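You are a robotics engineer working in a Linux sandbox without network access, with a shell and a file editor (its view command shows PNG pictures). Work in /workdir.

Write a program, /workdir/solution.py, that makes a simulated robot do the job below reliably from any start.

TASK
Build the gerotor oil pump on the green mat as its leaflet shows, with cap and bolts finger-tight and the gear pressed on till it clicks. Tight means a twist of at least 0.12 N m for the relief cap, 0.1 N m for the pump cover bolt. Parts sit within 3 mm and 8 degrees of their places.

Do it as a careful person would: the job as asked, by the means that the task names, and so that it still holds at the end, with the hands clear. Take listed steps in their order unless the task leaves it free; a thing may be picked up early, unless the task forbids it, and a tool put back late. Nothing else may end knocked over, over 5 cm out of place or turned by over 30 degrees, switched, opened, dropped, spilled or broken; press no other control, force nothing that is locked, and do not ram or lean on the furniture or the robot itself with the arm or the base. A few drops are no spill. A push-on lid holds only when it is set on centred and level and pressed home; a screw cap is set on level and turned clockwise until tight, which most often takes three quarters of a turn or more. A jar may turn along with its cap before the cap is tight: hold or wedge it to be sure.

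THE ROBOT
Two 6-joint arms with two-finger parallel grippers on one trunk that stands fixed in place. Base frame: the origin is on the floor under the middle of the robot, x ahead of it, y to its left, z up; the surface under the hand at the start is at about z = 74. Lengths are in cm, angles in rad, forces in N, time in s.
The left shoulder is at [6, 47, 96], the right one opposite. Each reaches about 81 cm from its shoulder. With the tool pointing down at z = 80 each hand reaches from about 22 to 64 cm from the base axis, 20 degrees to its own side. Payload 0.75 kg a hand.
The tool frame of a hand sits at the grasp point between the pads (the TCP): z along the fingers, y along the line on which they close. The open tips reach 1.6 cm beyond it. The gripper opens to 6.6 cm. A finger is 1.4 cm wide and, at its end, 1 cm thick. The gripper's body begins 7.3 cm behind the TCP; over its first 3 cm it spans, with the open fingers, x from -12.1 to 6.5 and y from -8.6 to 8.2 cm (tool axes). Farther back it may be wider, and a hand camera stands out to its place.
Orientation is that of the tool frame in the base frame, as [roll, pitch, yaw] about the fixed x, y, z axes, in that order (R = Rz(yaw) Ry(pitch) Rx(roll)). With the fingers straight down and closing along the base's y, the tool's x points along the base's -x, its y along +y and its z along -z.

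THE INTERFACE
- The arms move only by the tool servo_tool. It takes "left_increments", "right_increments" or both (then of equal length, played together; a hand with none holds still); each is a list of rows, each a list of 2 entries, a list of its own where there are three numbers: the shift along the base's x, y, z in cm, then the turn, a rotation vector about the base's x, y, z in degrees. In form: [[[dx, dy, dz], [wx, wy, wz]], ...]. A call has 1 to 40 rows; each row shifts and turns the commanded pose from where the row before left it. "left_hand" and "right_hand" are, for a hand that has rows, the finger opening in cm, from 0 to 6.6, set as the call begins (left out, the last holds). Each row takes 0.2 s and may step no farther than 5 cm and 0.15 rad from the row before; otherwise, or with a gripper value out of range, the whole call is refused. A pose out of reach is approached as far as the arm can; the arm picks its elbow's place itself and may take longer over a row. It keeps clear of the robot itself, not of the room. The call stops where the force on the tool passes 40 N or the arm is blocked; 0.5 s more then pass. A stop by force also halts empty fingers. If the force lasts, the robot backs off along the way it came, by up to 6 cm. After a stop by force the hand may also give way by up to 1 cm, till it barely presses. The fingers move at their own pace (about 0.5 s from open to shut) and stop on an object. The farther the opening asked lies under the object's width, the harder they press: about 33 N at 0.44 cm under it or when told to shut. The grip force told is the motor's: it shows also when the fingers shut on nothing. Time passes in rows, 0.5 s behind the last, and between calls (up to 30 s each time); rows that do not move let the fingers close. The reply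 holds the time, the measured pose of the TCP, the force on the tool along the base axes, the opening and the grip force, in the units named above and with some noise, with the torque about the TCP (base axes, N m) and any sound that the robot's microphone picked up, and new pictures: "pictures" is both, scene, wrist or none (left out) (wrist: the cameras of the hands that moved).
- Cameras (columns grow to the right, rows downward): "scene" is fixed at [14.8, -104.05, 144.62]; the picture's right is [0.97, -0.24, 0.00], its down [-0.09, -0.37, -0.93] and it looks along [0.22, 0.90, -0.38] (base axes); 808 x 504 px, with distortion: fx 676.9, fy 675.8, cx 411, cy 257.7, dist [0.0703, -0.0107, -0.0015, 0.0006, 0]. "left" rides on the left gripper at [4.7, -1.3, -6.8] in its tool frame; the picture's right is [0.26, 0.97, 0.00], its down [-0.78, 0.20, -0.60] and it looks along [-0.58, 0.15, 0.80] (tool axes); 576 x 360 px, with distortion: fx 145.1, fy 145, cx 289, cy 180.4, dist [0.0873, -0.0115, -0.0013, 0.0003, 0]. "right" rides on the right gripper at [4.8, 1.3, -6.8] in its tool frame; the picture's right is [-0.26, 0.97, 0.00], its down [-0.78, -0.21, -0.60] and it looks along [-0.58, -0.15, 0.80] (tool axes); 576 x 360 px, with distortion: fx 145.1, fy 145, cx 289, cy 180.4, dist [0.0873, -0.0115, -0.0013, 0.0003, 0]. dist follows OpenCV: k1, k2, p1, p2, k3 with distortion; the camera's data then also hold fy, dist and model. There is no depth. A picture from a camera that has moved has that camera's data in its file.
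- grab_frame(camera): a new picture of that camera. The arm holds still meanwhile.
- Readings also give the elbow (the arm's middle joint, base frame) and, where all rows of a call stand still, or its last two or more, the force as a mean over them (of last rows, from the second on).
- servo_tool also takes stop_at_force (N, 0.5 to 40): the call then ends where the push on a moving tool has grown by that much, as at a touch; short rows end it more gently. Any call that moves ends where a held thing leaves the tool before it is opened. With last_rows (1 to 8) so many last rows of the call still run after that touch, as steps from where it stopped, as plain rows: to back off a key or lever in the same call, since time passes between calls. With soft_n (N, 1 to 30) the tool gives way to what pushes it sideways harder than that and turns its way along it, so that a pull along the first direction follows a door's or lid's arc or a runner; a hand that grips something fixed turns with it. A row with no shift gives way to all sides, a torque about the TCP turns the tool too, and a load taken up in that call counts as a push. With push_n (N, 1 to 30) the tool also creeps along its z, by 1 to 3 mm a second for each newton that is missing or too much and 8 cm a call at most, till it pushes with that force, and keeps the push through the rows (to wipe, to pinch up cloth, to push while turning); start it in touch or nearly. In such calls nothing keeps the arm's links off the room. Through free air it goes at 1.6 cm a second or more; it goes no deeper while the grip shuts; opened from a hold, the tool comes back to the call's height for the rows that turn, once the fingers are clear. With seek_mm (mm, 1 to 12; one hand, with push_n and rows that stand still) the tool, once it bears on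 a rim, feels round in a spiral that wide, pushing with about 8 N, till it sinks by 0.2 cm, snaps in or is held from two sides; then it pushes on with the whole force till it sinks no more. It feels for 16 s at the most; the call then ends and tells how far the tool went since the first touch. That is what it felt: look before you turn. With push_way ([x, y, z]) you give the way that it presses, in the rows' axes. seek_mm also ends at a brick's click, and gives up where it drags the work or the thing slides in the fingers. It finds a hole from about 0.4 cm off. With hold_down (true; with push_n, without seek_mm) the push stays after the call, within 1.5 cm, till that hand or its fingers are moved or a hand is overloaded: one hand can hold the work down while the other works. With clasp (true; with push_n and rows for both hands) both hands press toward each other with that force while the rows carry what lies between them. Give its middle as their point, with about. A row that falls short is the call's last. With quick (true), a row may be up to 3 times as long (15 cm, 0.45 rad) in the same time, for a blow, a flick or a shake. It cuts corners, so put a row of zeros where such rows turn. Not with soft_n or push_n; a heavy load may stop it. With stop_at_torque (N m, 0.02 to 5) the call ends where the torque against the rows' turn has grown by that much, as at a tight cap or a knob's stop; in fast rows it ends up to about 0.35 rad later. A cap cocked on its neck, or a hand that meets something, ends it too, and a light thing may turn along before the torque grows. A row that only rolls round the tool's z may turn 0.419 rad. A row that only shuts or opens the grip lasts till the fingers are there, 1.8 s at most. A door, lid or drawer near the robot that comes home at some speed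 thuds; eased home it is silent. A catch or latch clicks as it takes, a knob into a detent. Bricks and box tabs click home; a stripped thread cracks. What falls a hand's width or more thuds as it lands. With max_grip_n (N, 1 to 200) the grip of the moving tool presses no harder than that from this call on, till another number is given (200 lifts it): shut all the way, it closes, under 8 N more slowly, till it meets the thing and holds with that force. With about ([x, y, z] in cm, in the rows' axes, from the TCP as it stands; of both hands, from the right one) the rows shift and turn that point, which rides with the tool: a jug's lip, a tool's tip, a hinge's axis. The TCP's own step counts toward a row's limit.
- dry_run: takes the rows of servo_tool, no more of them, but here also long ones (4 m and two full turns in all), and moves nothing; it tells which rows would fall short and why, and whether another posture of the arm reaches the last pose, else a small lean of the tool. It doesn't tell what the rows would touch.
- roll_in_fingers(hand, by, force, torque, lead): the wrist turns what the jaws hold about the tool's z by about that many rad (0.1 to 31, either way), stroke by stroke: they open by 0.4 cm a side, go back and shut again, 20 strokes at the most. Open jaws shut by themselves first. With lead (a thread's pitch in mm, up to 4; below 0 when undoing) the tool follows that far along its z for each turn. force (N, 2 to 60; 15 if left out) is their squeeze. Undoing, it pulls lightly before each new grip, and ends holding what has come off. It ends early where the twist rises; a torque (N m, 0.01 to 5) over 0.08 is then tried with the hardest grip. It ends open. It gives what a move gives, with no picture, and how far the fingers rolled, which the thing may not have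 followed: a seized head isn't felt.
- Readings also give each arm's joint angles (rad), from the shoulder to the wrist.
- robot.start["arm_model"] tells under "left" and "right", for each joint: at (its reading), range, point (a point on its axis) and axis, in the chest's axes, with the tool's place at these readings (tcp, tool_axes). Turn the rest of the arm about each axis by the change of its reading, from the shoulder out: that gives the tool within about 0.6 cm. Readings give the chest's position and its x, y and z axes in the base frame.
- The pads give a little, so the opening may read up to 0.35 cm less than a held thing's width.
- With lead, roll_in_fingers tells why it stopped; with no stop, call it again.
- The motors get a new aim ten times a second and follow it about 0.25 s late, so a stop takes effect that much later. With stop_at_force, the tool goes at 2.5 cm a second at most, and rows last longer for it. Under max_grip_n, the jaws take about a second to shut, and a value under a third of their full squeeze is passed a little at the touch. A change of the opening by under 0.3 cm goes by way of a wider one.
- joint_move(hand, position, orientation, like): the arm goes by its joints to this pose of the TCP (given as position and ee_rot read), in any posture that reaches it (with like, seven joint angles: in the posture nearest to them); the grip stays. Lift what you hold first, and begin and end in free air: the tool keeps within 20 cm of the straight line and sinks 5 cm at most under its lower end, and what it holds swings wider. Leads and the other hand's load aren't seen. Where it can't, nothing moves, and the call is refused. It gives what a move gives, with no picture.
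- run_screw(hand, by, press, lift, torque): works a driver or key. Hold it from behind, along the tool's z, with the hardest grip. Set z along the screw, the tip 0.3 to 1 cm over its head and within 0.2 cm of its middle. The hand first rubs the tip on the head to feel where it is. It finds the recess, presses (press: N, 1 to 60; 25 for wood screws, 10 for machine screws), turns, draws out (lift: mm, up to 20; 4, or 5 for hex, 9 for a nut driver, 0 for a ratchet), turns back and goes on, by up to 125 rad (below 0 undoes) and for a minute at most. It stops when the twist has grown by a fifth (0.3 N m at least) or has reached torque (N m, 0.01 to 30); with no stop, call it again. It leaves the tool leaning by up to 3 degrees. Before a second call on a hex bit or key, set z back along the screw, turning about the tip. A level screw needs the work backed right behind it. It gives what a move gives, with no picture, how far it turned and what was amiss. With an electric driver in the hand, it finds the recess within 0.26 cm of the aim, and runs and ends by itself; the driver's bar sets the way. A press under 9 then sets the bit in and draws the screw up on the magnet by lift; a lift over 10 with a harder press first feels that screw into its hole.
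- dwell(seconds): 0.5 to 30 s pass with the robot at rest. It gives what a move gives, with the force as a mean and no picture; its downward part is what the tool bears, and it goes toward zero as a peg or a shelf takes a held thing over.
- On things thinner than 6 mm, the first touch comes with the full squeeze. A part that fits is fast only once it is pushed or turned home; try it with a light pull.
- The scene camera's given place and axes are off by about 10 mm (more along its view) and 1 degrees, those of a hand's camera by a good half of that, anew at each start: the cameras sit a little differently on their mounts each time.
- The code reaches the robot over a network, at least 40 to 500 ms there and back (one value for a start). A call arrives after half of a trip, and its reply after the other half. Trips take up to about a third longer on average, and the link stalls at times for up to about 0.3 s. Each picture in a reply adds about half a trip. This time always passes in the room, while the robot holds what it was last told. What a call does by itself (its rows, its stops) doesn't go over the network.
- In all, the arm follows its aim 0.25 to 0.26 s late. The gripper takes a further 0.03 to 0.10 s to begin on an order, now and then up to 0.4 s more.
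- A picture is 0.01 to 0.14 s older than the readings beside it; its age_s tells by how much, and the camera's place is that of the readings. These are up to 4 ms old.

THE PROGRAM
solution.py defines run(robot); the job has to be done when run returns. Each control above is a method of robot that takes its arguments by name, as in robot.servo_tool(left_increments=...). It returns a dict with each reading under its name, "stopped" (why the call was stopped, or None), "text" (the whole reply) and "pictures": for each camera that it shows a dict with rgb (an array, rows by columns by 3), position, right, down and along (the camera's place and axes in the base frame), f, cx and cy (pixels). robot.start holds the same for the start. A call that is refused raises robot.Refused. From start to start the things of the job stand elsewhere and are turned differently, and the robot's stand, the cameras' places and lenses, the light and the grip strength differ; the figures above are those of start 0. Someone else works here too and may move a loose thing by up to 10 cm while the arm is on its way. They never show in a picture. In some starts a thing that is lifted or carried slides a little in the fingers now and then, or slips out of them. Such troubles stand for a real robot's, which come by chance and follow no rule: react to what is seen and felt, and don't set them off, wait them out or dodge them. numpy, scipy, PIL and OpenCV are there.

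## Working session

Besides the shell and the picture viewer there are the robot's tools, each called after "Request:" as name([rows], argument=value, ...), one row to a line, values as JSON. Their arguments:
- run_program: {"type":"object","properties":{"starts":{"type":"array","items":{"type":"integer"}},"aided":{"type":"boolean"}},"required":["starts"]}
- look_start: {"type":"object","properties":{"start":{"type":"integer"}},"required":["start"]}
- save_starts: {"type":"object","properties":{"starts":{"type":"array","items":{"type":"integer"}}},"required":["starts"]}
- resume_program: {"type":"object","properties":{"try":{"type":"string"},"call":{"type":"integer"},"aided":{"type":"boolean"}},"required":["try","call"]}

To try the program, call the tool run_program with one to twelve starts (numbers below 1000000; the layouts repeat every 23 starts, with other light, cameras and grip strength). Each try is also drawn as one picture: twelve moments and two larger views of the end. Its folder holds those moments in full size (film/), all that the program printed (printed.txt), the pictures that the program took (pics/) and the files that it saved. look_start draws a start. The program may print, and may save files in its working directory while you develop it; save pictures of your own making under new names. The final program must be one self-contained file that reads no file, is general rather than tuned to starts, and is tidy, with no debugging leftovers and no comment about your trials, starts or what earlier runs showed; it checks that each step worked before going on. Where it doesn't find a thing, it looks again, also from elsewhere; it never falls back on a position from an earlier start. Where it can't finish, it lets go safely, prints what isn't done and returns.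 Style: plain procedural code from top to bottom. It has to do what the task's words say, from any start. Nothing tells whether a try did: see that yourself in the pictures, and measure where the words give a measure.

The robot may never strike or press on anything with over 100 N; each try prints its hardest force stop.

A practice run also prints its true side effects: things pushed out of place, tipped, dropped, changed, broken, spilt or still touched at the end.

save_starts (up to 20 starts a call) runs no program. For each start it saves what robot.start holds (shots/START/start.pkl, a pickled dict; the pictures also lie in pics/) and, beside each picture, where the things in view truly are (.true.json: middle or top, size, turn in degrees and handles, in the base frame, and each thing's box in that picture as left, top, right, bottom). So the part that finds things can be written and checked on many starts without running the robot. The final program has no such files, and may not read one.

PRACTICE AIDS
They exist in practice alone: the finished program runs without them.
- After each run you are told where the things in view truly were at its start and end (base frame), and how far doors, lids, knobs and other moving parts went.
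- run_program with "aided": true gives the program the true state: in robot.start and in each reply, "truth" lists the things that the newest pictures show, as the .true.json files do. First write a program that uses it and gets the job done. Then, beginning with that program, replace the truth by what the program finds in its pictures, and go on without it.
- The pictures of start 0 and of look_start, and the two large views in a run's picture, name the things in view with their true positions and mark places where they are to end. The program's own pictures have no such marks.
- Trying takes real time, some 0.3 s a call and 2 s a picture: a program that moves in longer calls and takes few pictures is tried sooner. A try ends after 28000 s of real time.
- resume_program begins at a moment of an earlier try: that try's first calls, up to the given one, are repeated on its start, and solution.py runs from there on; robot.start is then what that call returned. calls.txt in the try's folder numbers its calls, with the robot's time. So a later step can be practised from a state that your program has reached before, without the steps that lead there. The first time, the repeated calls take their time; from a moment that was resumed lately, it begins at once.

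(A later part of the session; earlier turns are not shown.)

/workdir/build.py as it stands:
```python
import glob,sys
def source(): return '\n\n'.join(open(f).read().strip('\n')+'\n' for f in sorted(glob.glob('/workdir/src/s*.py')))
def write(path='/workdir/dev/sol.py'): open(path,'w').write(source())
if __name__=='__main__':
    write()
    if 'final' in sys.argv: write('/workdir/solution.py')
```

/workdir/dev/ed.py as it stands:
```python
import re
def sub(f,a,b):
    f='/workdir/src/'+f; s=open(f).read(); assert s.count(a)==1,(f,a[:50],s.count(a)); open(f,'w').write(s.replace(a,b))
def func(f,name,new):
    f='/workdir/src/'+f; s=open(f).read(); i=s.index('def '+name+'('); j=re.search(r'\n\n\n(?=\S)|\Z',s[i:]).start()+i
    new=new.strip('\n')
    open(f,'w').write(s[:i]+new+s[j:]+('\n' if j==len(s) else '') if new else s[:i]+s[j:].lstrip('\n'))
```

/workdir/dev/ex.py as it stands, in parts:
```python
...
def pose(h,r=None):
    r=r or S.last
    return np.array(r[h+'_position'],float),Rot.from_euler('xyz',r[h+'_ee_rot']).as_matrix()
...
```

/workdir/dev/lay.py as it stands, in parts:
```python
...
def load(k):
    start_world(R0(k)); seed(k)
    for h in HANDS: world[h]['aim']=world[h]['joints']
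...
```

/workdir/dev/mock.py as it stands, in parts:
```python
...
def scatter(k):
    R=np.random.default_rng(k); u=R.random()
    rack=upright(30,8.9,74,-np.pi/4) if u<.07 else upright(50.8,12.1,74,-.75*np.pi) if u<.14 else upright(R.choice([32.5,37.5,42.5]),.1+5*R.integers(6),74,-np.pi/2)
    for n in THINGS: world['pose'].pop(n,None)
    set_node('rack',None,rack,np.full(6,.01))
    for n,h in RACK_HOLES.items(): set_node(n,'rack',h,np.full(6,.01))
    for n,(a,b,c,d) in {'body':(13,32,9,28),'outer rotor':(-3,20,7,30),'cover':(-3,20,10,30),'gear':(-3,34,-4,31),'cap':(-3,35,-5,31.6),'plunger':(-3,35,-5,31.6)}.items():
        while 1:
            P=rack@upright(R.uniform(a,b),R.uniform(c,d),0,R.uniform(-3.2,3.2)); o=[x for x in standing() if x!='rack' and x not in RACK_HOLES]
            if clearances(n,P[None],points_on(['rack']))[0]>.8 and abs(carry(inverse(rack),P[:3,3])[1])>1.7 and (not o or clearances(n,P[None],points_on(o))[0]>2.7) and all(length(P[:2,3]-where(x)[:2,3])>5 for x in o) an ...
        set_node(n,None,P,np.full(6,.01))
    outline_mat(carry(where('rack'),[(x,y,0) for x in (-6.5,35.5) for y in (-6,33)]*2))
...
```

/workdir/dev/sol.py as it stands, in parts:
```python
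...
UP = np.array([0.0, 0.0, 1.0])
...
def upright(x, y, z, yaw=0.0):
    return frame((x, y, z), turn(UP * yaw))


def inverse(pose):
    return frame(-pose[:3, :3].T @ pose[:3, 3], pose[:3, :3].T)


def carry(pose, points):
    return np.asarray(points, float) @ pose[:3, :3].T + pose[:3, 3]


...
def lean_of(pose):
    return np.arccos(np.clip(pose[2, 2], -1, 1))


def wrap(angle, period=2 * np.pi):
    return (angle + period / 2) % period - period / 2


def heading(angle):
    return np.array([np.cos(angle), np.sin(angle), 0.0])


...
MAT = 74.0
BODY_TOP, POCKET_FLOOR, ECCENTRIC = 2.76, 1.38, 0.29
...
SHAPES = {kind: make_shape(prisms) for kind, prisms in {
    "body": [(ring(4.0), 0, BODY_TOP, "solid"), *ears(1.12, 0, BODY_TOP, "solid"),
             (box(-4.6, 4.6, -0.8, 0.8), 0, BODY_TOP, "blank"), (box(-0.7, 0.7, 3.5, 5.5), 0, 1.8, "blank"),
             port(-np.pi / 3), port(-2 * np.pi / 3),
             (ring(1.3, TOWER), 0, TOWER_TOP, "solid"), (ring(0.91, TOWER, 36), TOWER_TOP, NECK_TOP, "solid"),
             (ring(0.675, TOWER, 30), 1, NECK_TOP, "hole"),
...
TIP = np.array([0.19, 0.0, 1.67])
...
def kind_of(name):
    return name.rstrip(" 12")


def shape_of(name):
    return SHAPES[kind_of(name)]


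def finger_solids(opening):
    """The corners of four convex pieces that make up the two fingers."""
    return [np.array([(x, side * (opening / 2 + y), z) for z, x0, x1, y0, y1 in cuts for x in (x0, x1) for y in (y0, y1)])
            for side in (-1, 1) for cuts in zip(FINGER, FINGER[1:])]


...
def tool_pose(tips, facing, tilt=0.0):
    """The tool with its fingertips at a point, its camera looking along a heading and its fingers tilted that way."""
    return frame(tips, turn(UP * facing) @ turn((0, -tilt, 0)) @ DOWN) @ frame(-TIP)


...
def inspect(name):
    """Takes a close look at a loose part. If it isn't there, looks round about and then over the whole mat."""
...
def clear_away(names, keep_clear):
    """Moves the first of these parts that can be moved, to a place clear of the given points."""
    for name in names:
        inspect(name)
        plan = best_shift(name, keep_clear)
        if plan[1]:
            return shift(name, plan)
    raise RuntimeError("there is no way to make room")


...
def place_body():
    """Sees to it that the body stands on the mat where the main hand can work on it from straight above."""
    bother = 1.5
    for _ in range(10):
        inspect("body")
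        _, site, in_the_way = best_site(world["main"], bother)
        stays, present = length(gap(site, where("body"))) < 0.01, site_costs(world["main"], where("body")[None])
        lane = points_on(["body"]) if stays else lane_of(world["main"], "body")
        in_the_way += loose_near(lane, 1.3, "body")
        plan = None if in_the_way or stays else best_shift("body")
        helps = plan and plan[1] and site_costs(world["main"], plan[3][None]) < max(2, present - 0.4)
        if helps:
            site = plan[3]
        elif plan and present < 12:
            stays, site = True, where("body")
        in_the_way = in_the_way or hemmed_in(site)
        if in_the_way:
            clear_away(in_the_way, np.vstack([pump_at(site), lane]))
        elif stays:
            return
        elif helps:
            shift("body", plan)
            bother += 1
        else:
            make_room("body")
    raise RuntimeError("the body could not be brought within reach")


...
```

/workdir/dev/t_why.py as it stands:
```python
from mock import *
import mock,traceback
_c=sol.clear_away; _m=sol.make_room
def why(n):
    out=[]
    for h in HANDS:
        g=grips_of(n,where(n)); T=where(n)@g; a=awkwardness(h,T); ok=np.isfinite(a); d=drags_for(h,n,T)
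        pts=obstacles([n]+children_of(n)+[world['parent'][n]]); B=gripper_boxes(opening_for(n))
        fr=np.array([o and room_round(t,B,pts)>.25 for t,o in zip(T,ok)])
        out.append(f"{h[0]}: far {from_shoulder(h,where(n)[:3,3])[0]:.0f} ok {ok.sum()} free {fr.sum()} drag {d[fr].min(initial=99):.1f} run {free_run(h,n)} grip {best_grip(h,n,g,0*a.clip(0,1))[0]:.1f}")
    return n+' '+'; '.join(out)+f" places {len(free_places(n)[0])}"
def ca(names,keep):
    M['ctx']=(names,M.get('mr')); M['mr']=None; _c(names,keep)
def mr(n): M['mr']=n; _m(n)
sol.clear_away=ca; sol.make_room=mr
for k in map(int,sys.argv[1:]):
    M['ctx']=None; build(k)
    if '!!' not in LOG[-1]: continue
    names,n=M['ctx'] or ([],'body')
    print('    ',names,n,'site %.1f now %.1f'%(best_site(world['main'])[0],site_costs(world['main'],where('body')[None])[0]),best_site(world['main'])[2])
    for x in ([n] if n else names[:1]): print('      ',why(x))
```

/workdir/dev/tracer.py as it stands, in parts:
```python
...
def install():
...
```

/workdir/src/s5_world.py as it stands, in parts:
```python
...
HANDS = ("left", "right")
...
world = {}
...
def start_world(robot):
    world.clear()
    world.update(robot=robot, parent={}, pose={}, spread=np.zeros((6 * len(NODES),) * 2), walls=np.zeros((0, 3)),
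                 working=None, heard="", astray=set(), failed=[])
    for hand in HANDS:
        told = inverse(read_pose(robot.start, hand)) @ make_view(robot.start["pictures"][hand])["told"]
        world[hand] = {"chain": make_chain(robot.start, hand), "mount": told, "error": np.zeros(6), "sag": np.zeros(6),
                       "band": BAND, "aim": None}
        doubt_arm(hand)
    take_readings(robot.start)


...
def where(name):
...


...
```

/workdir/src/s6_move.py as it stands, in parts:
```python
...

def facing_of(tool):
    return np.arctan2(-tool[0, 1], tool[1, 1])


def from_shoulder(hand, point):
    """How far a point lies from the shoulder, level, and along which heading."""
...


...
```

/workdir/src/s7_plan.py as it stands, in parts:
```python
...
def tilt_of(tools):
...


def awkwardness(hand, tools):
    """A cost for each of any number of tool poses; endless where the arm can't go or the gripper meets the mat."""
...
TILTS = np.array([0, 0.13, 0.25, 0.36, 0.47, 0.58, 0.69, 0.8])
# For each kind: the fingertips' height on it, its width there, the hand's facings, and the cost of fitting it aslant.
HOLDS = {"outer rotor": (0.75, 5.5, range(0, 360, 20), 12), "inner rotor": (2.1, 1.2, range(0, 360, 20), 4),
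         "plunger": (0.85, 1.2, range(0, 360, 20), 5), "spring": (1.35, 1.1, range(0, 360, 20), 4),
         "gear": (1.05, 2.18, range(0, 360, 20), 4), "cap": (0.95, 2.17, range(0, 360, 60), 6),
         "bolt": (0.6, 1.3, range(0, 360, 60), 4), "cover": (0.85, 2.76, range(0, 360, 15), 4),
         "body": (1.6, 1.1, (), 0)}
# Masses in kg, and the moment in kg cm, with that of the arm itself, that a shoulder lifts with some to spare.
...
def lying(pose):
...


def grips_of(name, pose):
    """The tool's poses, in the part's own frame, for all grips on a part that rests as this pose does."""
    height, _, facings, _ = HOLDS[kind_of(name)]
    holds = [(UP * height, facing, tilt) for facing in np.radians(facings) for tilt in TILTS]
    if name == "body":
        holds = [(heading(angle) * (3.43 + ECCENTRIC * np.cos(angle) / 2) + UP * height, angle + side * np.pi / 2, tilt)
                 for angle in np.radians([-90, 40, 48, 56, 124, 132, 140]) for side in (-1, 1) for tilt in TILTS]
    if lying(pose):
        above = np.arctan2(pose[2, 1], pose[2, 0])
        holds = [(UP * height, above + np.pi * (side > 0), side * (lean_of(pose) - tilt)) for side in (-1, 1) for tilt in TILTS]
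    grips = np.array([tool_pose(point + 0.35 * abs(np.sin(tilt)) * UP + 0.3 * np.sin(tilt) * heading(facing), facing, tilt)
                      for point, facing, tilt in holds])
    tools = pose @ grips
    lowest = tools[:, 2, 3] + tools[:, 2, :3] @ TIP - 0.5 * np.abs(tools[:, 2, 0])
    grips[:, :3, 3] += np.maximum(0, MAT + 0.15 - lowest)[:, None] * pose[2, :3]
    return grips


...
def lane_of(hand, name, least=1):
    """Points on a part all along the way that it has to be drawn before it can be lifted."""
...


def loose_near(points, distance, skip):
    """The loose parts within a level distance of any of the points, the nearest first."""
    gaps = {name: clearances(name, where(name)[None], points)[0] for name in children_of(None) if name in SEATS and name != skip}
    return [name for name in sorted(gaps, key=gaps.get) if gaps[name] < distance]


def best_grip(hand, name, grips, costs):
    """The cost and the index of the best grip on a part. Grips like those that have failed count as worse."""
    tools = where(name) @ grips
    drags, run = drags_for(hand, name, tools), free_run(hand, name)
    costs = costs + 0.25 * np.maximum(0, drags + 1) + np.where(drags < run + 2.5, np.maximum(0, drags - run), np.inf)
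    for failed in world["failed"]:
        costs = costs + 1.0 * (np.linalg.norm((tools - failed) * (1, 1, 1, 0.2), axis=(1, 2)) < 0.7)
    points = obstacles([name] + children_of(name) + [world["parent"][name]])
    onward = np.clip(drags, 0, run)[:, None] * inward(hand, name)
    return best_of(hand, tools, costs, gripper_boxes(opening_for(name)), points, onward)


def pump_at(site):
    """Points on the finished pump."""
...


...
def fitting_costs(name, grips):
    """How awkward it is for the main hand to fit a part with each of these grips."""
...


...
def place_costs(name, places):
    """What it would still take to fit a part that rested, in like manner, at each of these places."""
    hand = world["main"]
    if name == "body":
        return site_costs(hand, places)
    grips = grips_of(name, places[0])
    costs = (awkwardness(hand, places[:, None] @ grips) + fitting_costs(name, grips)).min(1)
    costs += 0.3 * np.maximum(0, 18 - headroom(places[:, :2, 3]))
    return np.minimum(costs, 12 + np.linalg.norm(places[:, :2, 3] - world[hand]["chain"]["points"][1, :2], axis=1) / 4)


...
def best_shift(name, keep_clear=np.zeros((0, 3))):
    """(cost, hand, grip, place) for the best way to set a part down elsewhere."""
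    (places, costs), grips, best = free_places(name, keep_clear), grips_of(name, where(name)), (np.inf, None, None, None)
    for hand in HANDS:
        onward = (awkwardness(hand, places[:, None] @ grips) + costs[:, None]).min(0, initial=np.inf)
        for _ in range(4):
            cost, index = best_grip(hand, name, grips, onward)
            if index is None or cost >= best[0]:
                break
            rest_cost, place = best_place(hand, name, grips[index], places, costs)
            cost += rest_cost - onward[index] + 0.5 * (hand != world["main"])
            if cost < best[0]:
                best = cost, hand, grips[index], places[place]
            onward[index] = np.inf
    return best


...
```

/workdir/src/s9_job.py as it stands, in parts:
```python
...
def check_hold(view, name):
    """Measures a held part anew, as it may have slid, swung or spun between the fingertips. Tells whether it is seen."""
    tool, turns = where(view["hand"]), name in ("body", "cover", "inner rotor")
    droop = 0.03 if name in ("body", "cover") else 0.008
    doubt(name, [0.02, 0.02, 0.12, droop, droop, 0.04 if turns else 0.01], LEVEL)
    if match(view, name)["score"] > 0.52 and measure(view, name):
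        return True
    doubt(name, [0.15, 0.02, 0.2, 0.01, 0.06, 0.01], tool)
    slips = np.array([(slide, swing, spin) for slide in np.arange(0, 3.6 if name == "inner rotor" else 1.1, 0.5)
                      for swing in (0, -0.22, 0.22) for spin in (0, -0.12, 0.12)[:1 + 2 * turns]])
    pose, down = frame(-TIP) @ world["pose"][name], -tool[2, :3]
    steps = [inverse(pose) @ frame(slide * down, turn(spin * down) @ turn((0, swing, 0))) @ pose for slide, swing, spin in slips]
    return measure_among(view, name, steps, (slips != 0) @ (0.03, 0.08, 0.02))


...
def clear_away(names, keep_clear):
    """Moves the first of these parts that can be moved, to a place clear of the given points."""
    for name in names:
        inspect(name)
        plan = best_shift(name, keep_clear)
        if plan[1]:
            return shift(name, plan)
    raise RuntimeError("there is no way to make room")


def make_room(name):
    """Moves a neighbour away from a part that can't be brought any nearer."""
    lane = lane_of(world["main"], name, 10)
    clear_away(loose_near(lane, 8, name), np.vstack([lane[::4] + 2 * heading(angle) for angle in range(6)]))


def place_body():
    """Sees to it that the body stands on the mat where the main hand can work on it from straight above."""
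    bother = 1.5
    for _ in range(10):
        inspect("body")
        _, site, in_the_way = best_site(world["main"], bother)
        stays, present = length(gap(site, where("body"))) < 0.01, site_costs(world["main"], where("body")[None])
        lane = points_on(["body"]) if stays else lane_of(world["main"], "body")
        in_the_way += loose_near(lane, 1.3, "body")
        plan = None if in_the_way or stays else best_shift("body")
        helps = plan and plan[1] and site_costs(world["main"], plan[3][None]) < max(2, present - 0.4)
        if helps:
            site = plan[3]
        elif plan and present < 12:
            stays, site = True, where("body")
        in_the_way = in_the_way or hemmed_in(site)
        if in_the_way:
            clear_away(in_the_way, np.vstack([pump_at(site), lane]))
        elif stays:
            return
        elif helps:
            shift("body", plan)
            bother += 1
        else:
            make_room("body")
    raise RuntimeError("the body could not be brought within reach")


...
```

View /workdir/shots/4/pics/000_scene.png

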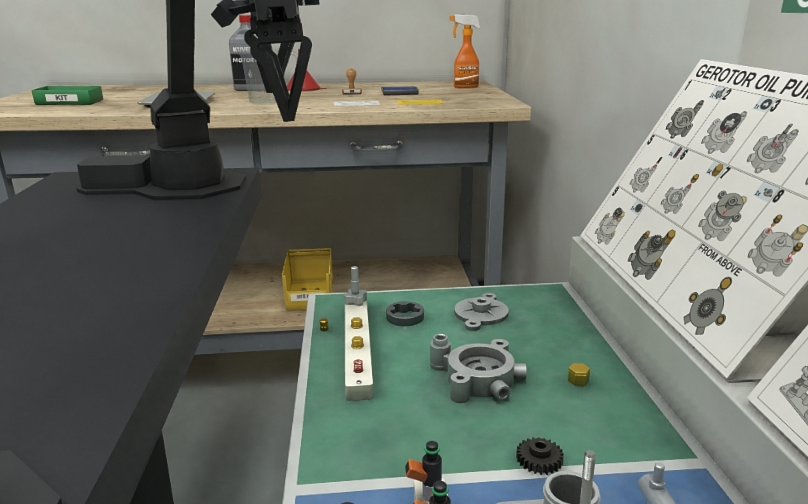

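```bash
cd /workdir/dev; export OMP_NUM_THREADS=1 OPENBLAS_NUM_THREADS=1; python3 - <<'EOF'
from ed import *
sub('s6_move.py','''def facing_of(tool):
    return np.arctan2(-tool[0, 1], tool[1, 1])''','''def facing_of(tools):
    return np.arctan2(-tools[..., 0, 1], tools[..., 1, 1])''')
sub('s7_plan.py','''# For each kind: the fingertips' height on it, its width there, the hand's facings, and the cost of fitting it aslant.
HOLDS = {"outer rotor": (0.75, 5.5, range(0, 360, 20), 12), "inner rotor": (2.1, 1.2, range(0, 360, 20), 4),
         "plunger": (0.85, 1.2, range(0, 360, 20), 5), "spring": (1.35, 1.1, range(0, 360, 20), 4),
         "gear": (1.05, 2.18, range(0, 360, 20), 4), "cap": (0.95, 2.17, range(0, 360, 60), 6),
         "bolt": (0.6, 1.3, range(0, 360, 60), 4), "cover": (0.85, 2.76, range(0, 360, 15), 4),
         "body": (1.6, 1.1, (), 0)}''','''# For each kind: the fingertips' height on it, its width there, the degrees between facings, and the cost of fitting it aslant.
HOLDS = {"outer rotor": (0.75, 5.5, 15, 12), "inner rotor": (2.1, 1.2, 15, 4), "plunger": (0.85, 1.2, 12, 5),
         "spring": (1.35, 1.1, 15, 4), "gear": (1.05, 2.18, 15, 4), "cap": (0.95, 2.17, 15, 6), "bolt": (0.6, 1.3, 60, 4),
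         "cover": (0.85, 2.76, 15, 4), "body": (1.6, 1.1, 0, 0)}
# Where the fingers fit astride the body's wall, in degrees, and the sides toward which they may point there.
WALL_GRIPS = {-149: (-1, 1), -90: (-1, 1), -31: (-1, 1), 24: (-1,), 32: (-1,), 40: (-1, 1), 48: (-1, 1), 56: (-1, 1), 64: (1,),
              116: (-1,), 124: (-1, 1), 132: (-1, 1), 140: (-1, 1), 148: (1,), 156: (1,)}''')
sub('s7_plan.py','''    height, _, facings, _ = HOLDS[kind_of(name)]
    holds = [(UP * height, facing, tilt) for facing in np.radians(facings) for tilt in TILTS]
    if name == "body":
        holds = [(heading(angle) * (3.43 + ECCENTRIC * np.cos(angle) / 2) + UP * height, angle + side * np.pi / 2, tilt)
                 for angle in np.radians([-90, 40, 48, 56, 124, 132, 140]) for side in (-1, 1) for tilt in TILTS]
    if lying(pose):
        above = np.arctan2(pose[2, 1], pose[2, 0])
        holds = [(UP * height, above + np.pi * (side > 0), side * (lean_of(pose) - tilt)) for side in (-1, 1) for tilt in TILTS]
''','''    height, _, step, _ = HOLDS[kind_of(name)]
    if name == "body":
        holds = [(heading(angle) * (3.43 + ECCENTRIC * np.cos(angle) / 2) + UP * height, angle + side * np.pi / 2, tilt)
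                 for angle, sides in zip(np.radians(list(WALL_GRIPS)), WALL_GRIPS.values()) for side in sides for tilt in TILTS]
    elif lying(pose):
        above = np.arctan2(pose[2, 1], pose[2, 0])
        holds = [(UP * height, above + np.pi * (side > 0), side * (lean_of(pose) - tilt)) for side in (-1, 1) for tilt in TILTS]
    else:
        holds = [(UP * height, facing, tilt) for facing in np.radians(range(0, 360, step)) for tilt in TILTS]
''')
sub('s7_plan.py','''    for failed in world["failed"]:
''','''    if name == "cap" and not lying(where(name)):
        costs = costs + 8 * np.abs(wrap(facing_of(grips), np.pi / 3))
    for failed in world["failed"]:
''')
sub('s7_plan.py','''    """The cost and the index of the best grip on a part. Grips like those that have failed count as worse."""''','''    """The cost and the index of the best grip on a part. Grips beside the cap's flats, or like failed ones, count as worse."""''')
sub('s5_world.py','failed=[])','failed=[], cleared=[])')
sub('s9_job.py','''    for name in names:
        inspect(name)
        plan = best_shift(name, keep_clear)
        if plan[1]:
''','''    for name in sorted(names, key=world["cleared"].count):
        inspect(name)
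        plan = best_shift(name, keep_clear)
        if plan[1]:
            world["cleared"].append(name)
''')
sub('s9_job.py','''    """Moves the first of these parts that can be moved, to a place clear of the given points."""''','''    """Moves one of these parts to a place clear of the given points: the first that can be moved and has been the least."""''')
sub('s9_job.py','''    lane = lane_of(world["main"], name, 10)
''','''    lane = lane_of(min(HANDS, key=lambda hand: from_shoulder(hand, where(name)[:3, 3])[0]), name, 10)
''')
sub('s9_job.py','''    tool, turns = where(view["hand"]), name in ("body", "cover", "inner rotor")
''','''    tool, turns = where(view["hand"]), name in ("body", "cover", "inner rotor", "cap")
''')
sub('s9_job.py','for spin in (0, -0.12, 0.12)[:1 + 2 * turns]])','for spin in (0, -0.13, 0.13, -0.26, 0.26)[:1 + 4 * turns]])')
s=open('mock.py').read().replace("if u<.14","if u<.14 and k>=5000")
open('mock.py','w').write(s)
EOF
python3 ../build.py; python3 - <<'EOF'
from lay import *
load(0); P=upright(0,0,74); G=grips_of('body',P); pts=shape_of('body')['bulk']; i=0
from scipy.spatial import ConvexHull
for a,sides in WALL_GRIPS.items():
    for s in sides:
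        r=[]
        for t in TILTS:
            L=carry(inverse(G[i]),pts); i+=1
            r.append(min((L@H[:,:3].T+H[:,3]).max(1).min() for w in (1.9,2.2,2.5) for H in [ConvexHull(x).equations for x in finger_solids(w)]))
        print(a,s,np.round(r,1)[[0,2,4,5,6,7]],end=' | ')
EOF
```

```text
-149 -1 [ 0.2  0.2  0.2  0.1  0.1 -0. ] | -149 1 [ 0.2  0.2  0.1  0.  -0.  -0.1] | -90 -1 [0.2 0.2 0.2 0.2 0.2 0.1] | -90 1 [ 0.3  0.2  0.2  0.  -0.  -0.1] | -31 -1 [ 0.3  0.2  0.2  0.2  0.  -0.1] | -31 1 [ 0.3  0.2  0.2  0.2  0.1 -0.1] | 24 -1 [ 0.1  0.2  0.2  0.2  0.1 -0. ] | 32 -1 [0.3 0.2 0.2 0.2 0.1 0. ] | 40 -1 [ 0.3  0.2  0.2  0.1  0.1 -0. ] | 40 1 [0.3 0.2 0.2 0.2 0.1 0.1] | 48 -1 [ 0.3  0.2  0.2  0.2 -0.1 -0.4] | 48 1 [0.3 0.2 0.2 0.2 0.1 0.1] | 56 -1 [ 0.3  0.2  0.  -0.3 -0.5 -0.7] | 56 1 [0.3 0.2 0.2 0.2 0.2 0.1] | 64 1 [0.3 0.2 0.2 0.2 0.1 0.1] | 116 -1 [ 0.2  0.1  0.1  0.  -0.  -0.2] | 124 -1 [ 0.2  0.2  0.1  0.  -0.  -0.1] | 124 1 [ 0.2  0.2  0.1 -0.2 -0.5 -0.7] | 132 -1 [ 0.2  0.1  0.1  0.  -0.1 -0.1] | 132 1 [ 0.1  0.2  0.2  0.2 -0.1 -0.5] | 140 -1 [ 0.2  0.1  0.1  0.  -0.  -0.1] | 140 1 [ 0.2  0.2  0.2  0.1  0.1 -0. ] | 148 1 [ 0.2  0.2  0.1  0.1  0.1 -0. ] | 156 1 [ 0.   0.2  0.2  0.2  0.  -0. ] | 
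```

```bash
cd /workdir/dev; export OMP_NUM_THREADS=1 OPENBLAS_NUM_THREADS=1; python3 - <<'EOF'
from ed import *
sub('s7_plan.py','''# Where the fingers fit astride the body's wall, in degrees, and the sides toward which they may point there.
WALL_GRIPS = {-149: (-1, 1), -90: (-1, 1), -31: (-1, 1), 24: (-1,), 32: (-1,), 40: (-1, 1), 48: (-1, 1), 56: (-1, 1), 64: (1,),
              116: (-1,), 124: (-1, 1), 132: (-1, 1), 140: (-1, 1), 148: (1,), 156: (1,)}
''','')
func('s7_plan.py','grips_of','''
def grip_at(point, facing, tilt):
    return tool_pose(point + 0.35 * abs(np.sin(tilt)) * UP + 0.3 * np.sin(tilt) * heading(facing), facing, tilt)


def wall_grips():
    """The grips astride the body's wall in which the fingers keep clear of its ears, its ports and its tower."""
    hulls = [(ConvexHull(solid).equations, least) for opening, least in ((2.0, -0.1), (2.8, 0.0)) for solid in finger_solids(opening)]
    grips = [grip_at(heading(angle) * (3.43 + ECCENTRIC * np.cos(angle) / 2) + UP * HOLDS["body"][0], angle + side * np.pi / 2, tilt)
             for angle in np.radians([-149, -90, -31, *range(24, 65, 8), *range(116, 157, 8)]) for side in (-1, 1) for tilt in TILTS]
    bulk = SHAPES["body"]["bulk"][SHAPES["body"]["bulk"][:, 2] > 1.5]
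    return np.array([grip for grip in grips if all((carry(inverse(grip), bulk) @ planes[:, :3].T + planes[:, 3]).max(1).min() > least
                                                   for planes, least in hulls)])


WALL_GRIPS = wall_grips()


def grips_of(name, pose):
    """The tool's poses, in the part's own frame, for all grips on a part that rests as this pose does."""
    height, _, step, _ = HOLDS[kind_of(name)]
    if name == "body":
        return WALL_GRIPS
    if lying(pose):
        above = np.arctan2(pose[2, 1], pose[2, 0])
        ways = [(above + np.pi * (side > 0), side * (lean_of(pose) - tilt)) for side in (-1, 1) for tilt in TILTS]
    else:
        ways = [(facing, tilt) for facing in np.radians(range(0, 360, step)) for tilt in TILTS]
    grips = np.array([grip_at(UP * height, facing, tilt) for facing, tilt in ways])
    tools = pose @ grips
    lowest = tools[:, 2, 3] + tools[:, 2, :3] @ TIP - 0.5 * np.abs(tools[:, 2, 0])
    grips[:, :3, 3] += np.maximum(0, MAT + 0.15 - lowest)[:, None] * pose[2, :3]
    return grips
''')
sub('s7_plan.py','''    costs = (awkwardness(hand, places[:, None] @ grips) + fitting_costs(name, grips)).min(1)
''','''    costs = np.min([awkwardness(hand, places @ grip) + cost for grip, cost in zip(grips, fitting_costs(name, grips))], axis=0)
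''')
sub('s7_plan.py','''        onward = (awkwardness(hand, places[:, None] @ grips) + costs[:, None]).min(0, initial=np.inf)
''','''        onward = np.array([(awkwardness(hand, places @ grip) + costs).min(initial=np.inf) if possible else np.inf
                           for grip, possible in zip(grips, np.isfinite(awkwardness(hand, where(name) @ grips)))])
''')
EOF
python3 ../build.py; python3 - <<'EOF'
import time; t=time.time()
from lay import *
print(time.time()-t,len(WALL_GRIPS))
f=np.degrees(facing_of(WALL_GRIPS)).round(); t=np.degrees(tilt_of(WALL_GRIPS)).round()
print({int(x):int(t[f==x].max()) for x in sorted(set(f))})
EOF
export Q=1; (python3 t_why.py $(seq 1002 1049) > /tmp/m1.txt 2>&1 &  python3 t_why.py $(seq 1050 1097) > /tmp/m2.txt 2>&1; wait); cat /tmp/m1.txt /tmp/m2.txt | sed 's/there is no way to make room//; s/could not be brought within reach//; s/  */ /g; s#/-\?0\.[01]##g' | cut -c1-200
```

```text
1.8206450939178467 207
{-180: 46, -154: 14, -146: 27, -138: 33, -130: 46, -122: 46, -121: 46, -114: 46, -66: 46, -59: 40, -58: 46, -50: 46, -42: 40, -34: 27, -26: 14, 0: 46, 26: 40, 34: 40, 42: 46, 50: 40, 58: 40, 59: 46, 66: 14, 114: 21, 121: 46, 122: 46, 130: 46, 138: 46, 146: 46, 154: 46}
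1005 left plu:l0> cap:l14> bod:l33[7.9/9.0]> out:l14 inn:l0 plu:l0 spr:l0 cap:l0 cov:l46[0.6/0.5] !! the cover is held in a way in which it can't be fitted 3s
 ['cap'] None site 0.7 now 0.7 []
 cap l: far 55 ok 121 free 106 drag -17.0 run 0.0 grip 0.2; r: far 89 ok 0 free 0 drag 99.0 run 0.0 grip inf places 3144
1007 left out:l27> plu:l7> bod:r27[3.1/8.5]> cov:l46[0.8/12.5]> bod:l27[4.1/4.0]> out:l27[0.2/12.5]> out:l7 inn:l0 plu:l0 spr:l7 cap:r14> cap:l14 cov:l27[0.2/2.5]/0.5 bol1:l0 bol2:l0 !! 7s
 [] gear site 0.7 now 0.7 []
 gear l: far 86 ok 0 free 0 drag 99.0 run 12.5 grip inf; r: far 70 ok 7 free 0 drag 99.0 run 9.0 grip inf places 2580
1009 left bod:l27[1.4/1.5]> out:l7 inn:l0 !! 2s
 [] plunger site 0.5 now 0.5 []
 plunger l: far 72 ok 3 free 0 drag 99.0 run 12.5 grip inf; r: far 88 ok 0 free 0 drag 99.0 run 12.5 grip inf places 2892
1010 right gea:r7> gea:r7> gea:r7> gea:r14> gea:r7> gea:r7> gea:r7> gea:r7> gea:r7> gea:r14> !! the body 6s
 ['gear'] body site 3.6 now 31.1 ['gear']
 body l: far 89 ok 0 free 0 drag 99.0 run 9.0 grip inf; r: far 72 ok 1 free 0 drag 99.0 run 12.0 grip inf places 298
1033 left cov:l7> out:l21[0.5/12.5]> plu:r7> cov:l7> cov:l7> cov:l7> cov:l7> cov:l7> cov:l7> cov:l7> !! the body 5s
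 ['cover'] body site 3.4 now 31.6 ['cover']
 body l: far 74 ok 0 free 0 drag 99.0 run 12.5 grip inf; r: far 67 ok 16 free 4 drag 3.2 run 5.5 grip inf places 466
1069 left bod:l0[1.5/7.0]> out:l21> out:l0 inn:l0 !! 2s
 [] plunger site 0.7 now 0.7 []
 plunger l: far 79 ok 0 free 0 drag 99.0 run 12.5 grip inf; r: far 68 ok 18 free 0 drag 99.0 run 10.5 grip inf places 2932
1070 left out:l7> bod:l40[5.6/4.5]> out:l7 inn:l0 plu:l27> plu:l0 spr:l0 !! 3s
 [] cap site 0.3 now 0.3 []
 cap l: far 78 ok 0 free 0 drag 99.0 run 12.5 grip inf; r: far 65 ok 29 free 0 drag 99.0 run 7.5 grip inf places 2550
1072 left out:l0> gea:r0> bod:r0[4.0/6.5]> bod:l33[3.4/4.0]> out:l0 inn:l0 plu:l33> plu:l0 spr:l0 !! 4s
 [] cap site 0.3 now 0.3 []
 cap l: far 86 ok 0 free 0 drag 99.0 run 12.5 grip inf; r: far 70 ok 10 free 0 drag 99.0 run 10.0 grip inf places 2586
```

```bash
cd /workdir/dev; export OMP_NUM_THREADS=1 OPENBLAS_NUM_THREADS=1; unset Q; (python3 mock.py 46:58 > /tmp/m1.txt 2>&1 &  python3 mock.py 58:69 > /tmp/m2.txt 2>&1; wait); cat /tmp/m1.txt /tmp/m2.txt | sed 's#/-\?0\.[0-9]##g; s/ \(out\|inn\|plu\|spr\|cap\|cov\|bol1\|bol2\|gea\):[lr]\(0\|7\|14\)\( \|$\)/ . /g;  s/ \(out\|inn\|plu\|spr\|cap\|cov\|bol1\|bol2\|gea\):[lr]\(0\|7\|14\)\( \|$\)/ . /g' | cut -c1-200; cd ..; printf "import sys; sys.path.insert(0,'/workdir/dev')\nimport tracer as T\ndef run(robot): T.go(robot)\n" > solution.py
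```

```text
46 left gea:l14> bod:l40[6.4/6.5]> out:r46[2.2/12.5]> . . plu:r14> . . cap:r14> . cov:l21 . . . 5s
47 right bod:r0[2.2/8.5]> out:r21[0.1/9.5]> . . . . . cov:l46[1.3/12.5]> . . . . 4s
48 left bod:l14[1.5/1.5]> . . plu:l21> . . . cov:l21 . . gea:r7> . 3s
49 right bod:r0[4.4/12.5]> out:l7> . . plu:l7> . . . cov:l27> . . . . 4s
50 right bod:r0> out:r14[0.3/2.5]> . . . . cap:r21> . cov:l27> . . . . 3s
51 left out:l7> gea:l7> gea:l0> bod:r0> cap:l21> bod:r0> bod:l40[4.9/2.5]> . . plu:r14> . . . cov:l33 . . . 6s
52 left bod:l0> . . . . cap:r0> . . . . gea:r0> . 3s
53 left out:l0> bod:l21[5.2/6.5]> . . . . . . . . . 2s
54 left cov:l14> bod:l27[4.8/4.5]> . . plu:r0> . . . . . . . 3s
55 right bod:r0[1.4/10.5]> cap:r27> out:r46[1.5/12.5]> . . . . . . . . . 3s
56 right gea:r0> cap:r0> gea:r0> cap:r0> gea:r0> cap:r0> cap:r0> cap:r0> cap:r0> cap:r0> !! the body could not be brought within reach 6s
57 right gea:r0> bod:r27[5.1/9.0]> cap:r33> . . . . . cov:l40[0.2/12.5]> . . . . 4s
58 right . . plu:r27> . . . cov:r33> . . . . 3s
59 right bod:r0> out:r21> . . . . . cov:l21> . . . . 3s
60 left bod:l0[1.5/8.5]> . . . spr:r7> . cap:r33> . . . . gea:l21 4s
61 left out:l0> bod:l21[4.2/5.0]> . . plu:r27> . spr:l21> . cap:l21> . . . . . 4s
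62 right cap:r0> bod:r0[0.6/12.5]> out:l0> . inn:r27[0.2] . . . cov:l40[0.9/12.5]> . . . . 4s
63 right bod:r33[6.0/12.5]> out:l46> . . . . . cov:r33[0.9/2.0]> . . . . 3s
64 left bod:l0[2.8/4.0]> . . . . cap:r0> . cov:l27 . . . 3s
65 left out:l0> bod:r27> . . plu:r0> . . . cov:l27 . . gea:r40[0.4/12.5]> . 4s
66 left out:l0> bod:r33[3.6/9.0]> . . . . . cov:l27 . . . 3s
67 left out:l21> plu:l0> bod:l33[6.2/6.5]> out:l21[0.2/2.5]> . . . . cap:r14> . cov:l21 . . gea:r21> . 5s
68 right gea:r7> bod:r40[2.4/2.0]> out:l7> . inn:r40 . . . cov:l46> . . . . 4s
```

```bash
cd /workdir/dev; export OMP_NUM_THREADS=1 OPENBLAS_NUM_THREADS=1; python3 - <<'EOF'
from ed import *
sub('s9_job.py','clear_away(in_the_way, np.vstack([pump_at(site), lane]))','clear_away(in_the_way, np.vstack([widened(pump_at(site), 1.5), lane]))')
sub('s9_job.py','np.vstack([lane[::4] + 2 * heading(angle) for angle in range(6)]))','widened(lane[::4], 3))')
sub('s7_plan.py','''def loose_near(''','''def widened(points, margin):
    return np.vstack([points] + [points + margin * heading(angle) for angle in np.arange(8) * np.pi / 4])


def loose_near(''')
EOF
python3 ../build.py; python3 t_why.py 56 10 33 79 1010 1033 | sed 's#/-\?0\.[0-9]##g' | cut -c1-200
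```

```text
56 right gea:r14> cap:r0> bod:r27[6.5/6.0]> out:r0 inn:r33 plu:r0 spr:r0 cap:r0 cov:l21> cov:r40[1.1/1.0]> cov:r7 bol1:r7 bol2:r0 gea:r14 5s
10 right gea:r14> cap:r0> bod:r27[6.5/5.5]> out:r0 inn:r33 plu:r0 spr:r0 cap:r0 cov:l21> cov:r40[0.9]> cov:r0 bol1:r7 bol2:r0 gea:r14 5s
33 right gea:r14> cap:r0> bod:r27[6.5/5.5]> out:r0 inn:r33 plu:r0 spr:r0 cap:r0 cov:l21> cov:r40[0.9]> cov:r7 bol1:r7 bol2:r0 gea:r14 4s
79 right gea:r14> cap:r0> bod:r27[6.5/6.0]> out:r0 inn:r33 plu:r0 spr:r0 cap:r0 cov:l21> gea:r21> cov:l33> cov:r14 bol1:r7 bol2:r0 gea:r0 5s
1010 right gea:r14> !! there is no way to make room 1s
     [] body site 2.1 now 31.1 []
       body l: far 89 ok 0 free 0 drag 99.0 run 9.0 grip inf; r: far 72 ok 1 free 0 drag 99.0 run 12.0 grip inf places 341
1033 left cov:l7> out:l21[0.5/12.5]> plu:r7> cov:l7> gea:l7> cov:l0> !! there is no way to make room 4s
     [] body site 1.5 now 31.6 []
       body l: far 74 ok 0 free 0 drag 99.0 run 12.5 grip inf; r: far 67 ok 16 free 4 drag 3.2 run 5.5 grip inf places 462
```

```bash
cd /workdir/dev; cat > lint.py <<'EOF'
import ast,builtins,sys,symtable
src=open(sys.argv[1] if len(sys.argv)>1 else '/workdir/dev/sol.py').read(); T=ast.parse(src); top=symtable.symtable(src,'x','exec')
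defined={s.get_name() for s in top.get_symbols() if s.is_assigned() or s.is_imported() or s.is_namespace()}
used={n.id for n in ast.walk(T) if isinstance(n,ast.Name) and isinstance(n.ctx,ast.Load)}
def walk(t):
    for s in t.get_symbols():
        if s.is_global() and s.get_name() not in defined and not hasattr(builtins,s.get_name()): print('undefined',s.get_name(),'in',t.get_name())
    for c in t.get_children(): walk(c)
walk(top); print('unused',defined-used-{'run'})
for f in T.body:
    if isinstance(f,ast.FunctionDef):
        L={n.id for n in ast.walk(f) if isinstance(n,ast.Name) and isinstance(n.ctx,ast.Load)}; S={n.id for n in ast.walk(f) if isinstance(n,ast.Name) and isinstance(n.ctx,ast.Store)}|{a.arg for a in f.args.args}
        if S-L-{'_'}: print('unused in',f.name,S-L-{'_'})
        if S&defined: print('shadows in',f.name,S&defined)
print('lines',src.count('\n'),'long',[i+1 for i,l in enumerate(src.split('\n')) if len(l)>130])
EOF
python3 lint.py; python3 -c "import tracer; tracer.install()"
```

```text
unused set()
shadows in upright {'z', 'y', 'x'}
shadows in make_shape {'kind', 'prisms'}
shadows in ears {'kind', 'side'}
shadows in finger_solids {'z', 'side', 'y', 'x'}
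shadows in finger_outline {'side'}
shadows in gripper_boxes {'y', 'x'}
shadows in project {'y', 'x'}
shadows in edge_offsets {'pick'}
shadows in edge_rates {'move'}
shadows in fit_pose {'fit', 'match'}
shadows in search_pose {'shift'}
shadows in find_mount {'side', 'fit'}
shadows in make_chain {'hand'}
shadows in read_pose {'hand'}
shadows in doubt_arm {'hand'}
shadows in start_world {'hand'}
shadows in take_readings {'hand'}
shadows in learn {'hand'}
shadows in hand_view {'hand'}
shadows in match {'fit'}
shadows in measure {'fit'}
shadows in aim_here {'hand'}
shadows in drive {'hand'}
shadows in pause {'hand'}
shadows in slack_of {'hand'}
shadows in from_shoulder {'hand', 'y', 'x'}
shadows in postures {'hand', 'side'}
shadows in joints_for {'hand'}
shadows in turn_joints {'hand'}
shadows in move {'hand'}
shadows in miss_of {'hand'}
shadows in rates_at {'hand'}
shadows in joint_steps {'hand'}
shadows in settle {'hand'}
shadows in pressure {'hand'}
shadows in pressing_aim {'hand'}
shadows in press {'hand'}
shadows in lower {'hand'}
shadows in awkwardness {'hand', 'roll'}
shadows in raised {'hand'}
shadows in best_of {'hand', 'shift'}
shadows in travel {'hand'}
shadows in side_of {'hand'}
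shadows in park {'hand'}
shadows in call_on {'hand'}
shadows in wall_grips {'side'}
shadows in grips_of {'side'}
shadows in drags_for {'hand'}
shadows in inward {'hand'}
shadows in free_run {'hand'}
shadows in lane_of {'hand'}
shadows in best_grip {'hand', 'run'}
shadows in hemmed_in {'hand'}
shadows in seats_of {'z', 'y', 'x'}
shadows in site_costs {'hand'}
shadows in place_costs {'hand'}
shadows in mat_places {'y', 'x'}
shadows in best_place {'hand'}
shadows in best_shift {'hand'}
shadows in best_site {'hand'}
shadows in choose_arm {'hand'}
shadows in picture_by {'hand'}
shadows in look {'hand'}
shadows in from_above {'y', 'x'}
shadows in likeness {'shift'}
shadows in rests_of {'kind', 'roll'}
shadows in suppose {'part'}
shadows in spot {'fit', 'part'}
shadows in outline_mat {'z', 'y', 'x'}
shadows in survey_poses {'z', 'y', 'hand', 'x'}
shadows in review {'hand'}
shadows in survey {'hand'}
shadows in view_over {'hand'}
shadows in view_of {'hand'}
shadows in inspect {'y', 'x'}
shadows in expect {'hand', 'shift'}
shadows in withdraw {'hand'}
shadows in pick {'hand'}
shadows in let_go {'hand'}
shadows in put {'hand'}
shadows in set_down {'hand'}
shadows in shift {'hand'}
shadows in fetch {'hand'}
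shadows in choose_seat {'hand'}
shadows in insert {'hand'}
shadows in over_head {'z', 'y', 'hand', 'x'}
shadows in tip_height {'hand'}
shadows in reach_down {'hand'}
shadows in take_hold {'hand'}
shadows in release {'hand'}
shadows in roll {'hand'}
shadows in twist_of {'hand'}
shadows in tighten {'hand'}
shadows in stroke {'hand'}
shadows in note_miss {'hand'}
shadows in screw_in {'hand'}
shadows in true_up {'hand'}
shadows in press_on {'hand'}
shadows in back_off {'hand'}
lines 2133 long [294, 1014, 1015, 1016, 1018, 1229, 1546]
```

```bash
cd /workdir/dev; python3 - <<'EOF'
s=open('lint.py').read()
s=s.replace("defined={s.get_name() for s in top.get_symbols() if s.is_assigned() or s.is_imported() or s.is_namespace()}","defined={s.get_name() for s in top.get_symbols() if s.is_imported()}|{f.name for f in T.body if isinstance(f,ast.FunctionDef)}|{n.id for a in T.body if isinstance(a,ast.Assign) for t in a.targets for n in ast.walk(t) if isinstance(n,ast.Name)}")
s=s.replace("        if S&defined: print('shadows in',f.name,S&defined)\n","        if S&defined and 'shadow' in __import__('os').environ: print('shadows in',f.name,S&defined)\n")
open('lint.py','w').write(s)
EOF
python3 lint.py
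```

```text
undefined kind in top
undefined prisms in top
undefined hand in top
undefined part in top
undefined side in top
undefined x in top
undefined y in top
undefined z in top
unused set()
lines 2133 long [294, 1014, 1015, 1016, 1018, 1229, 1546]
```

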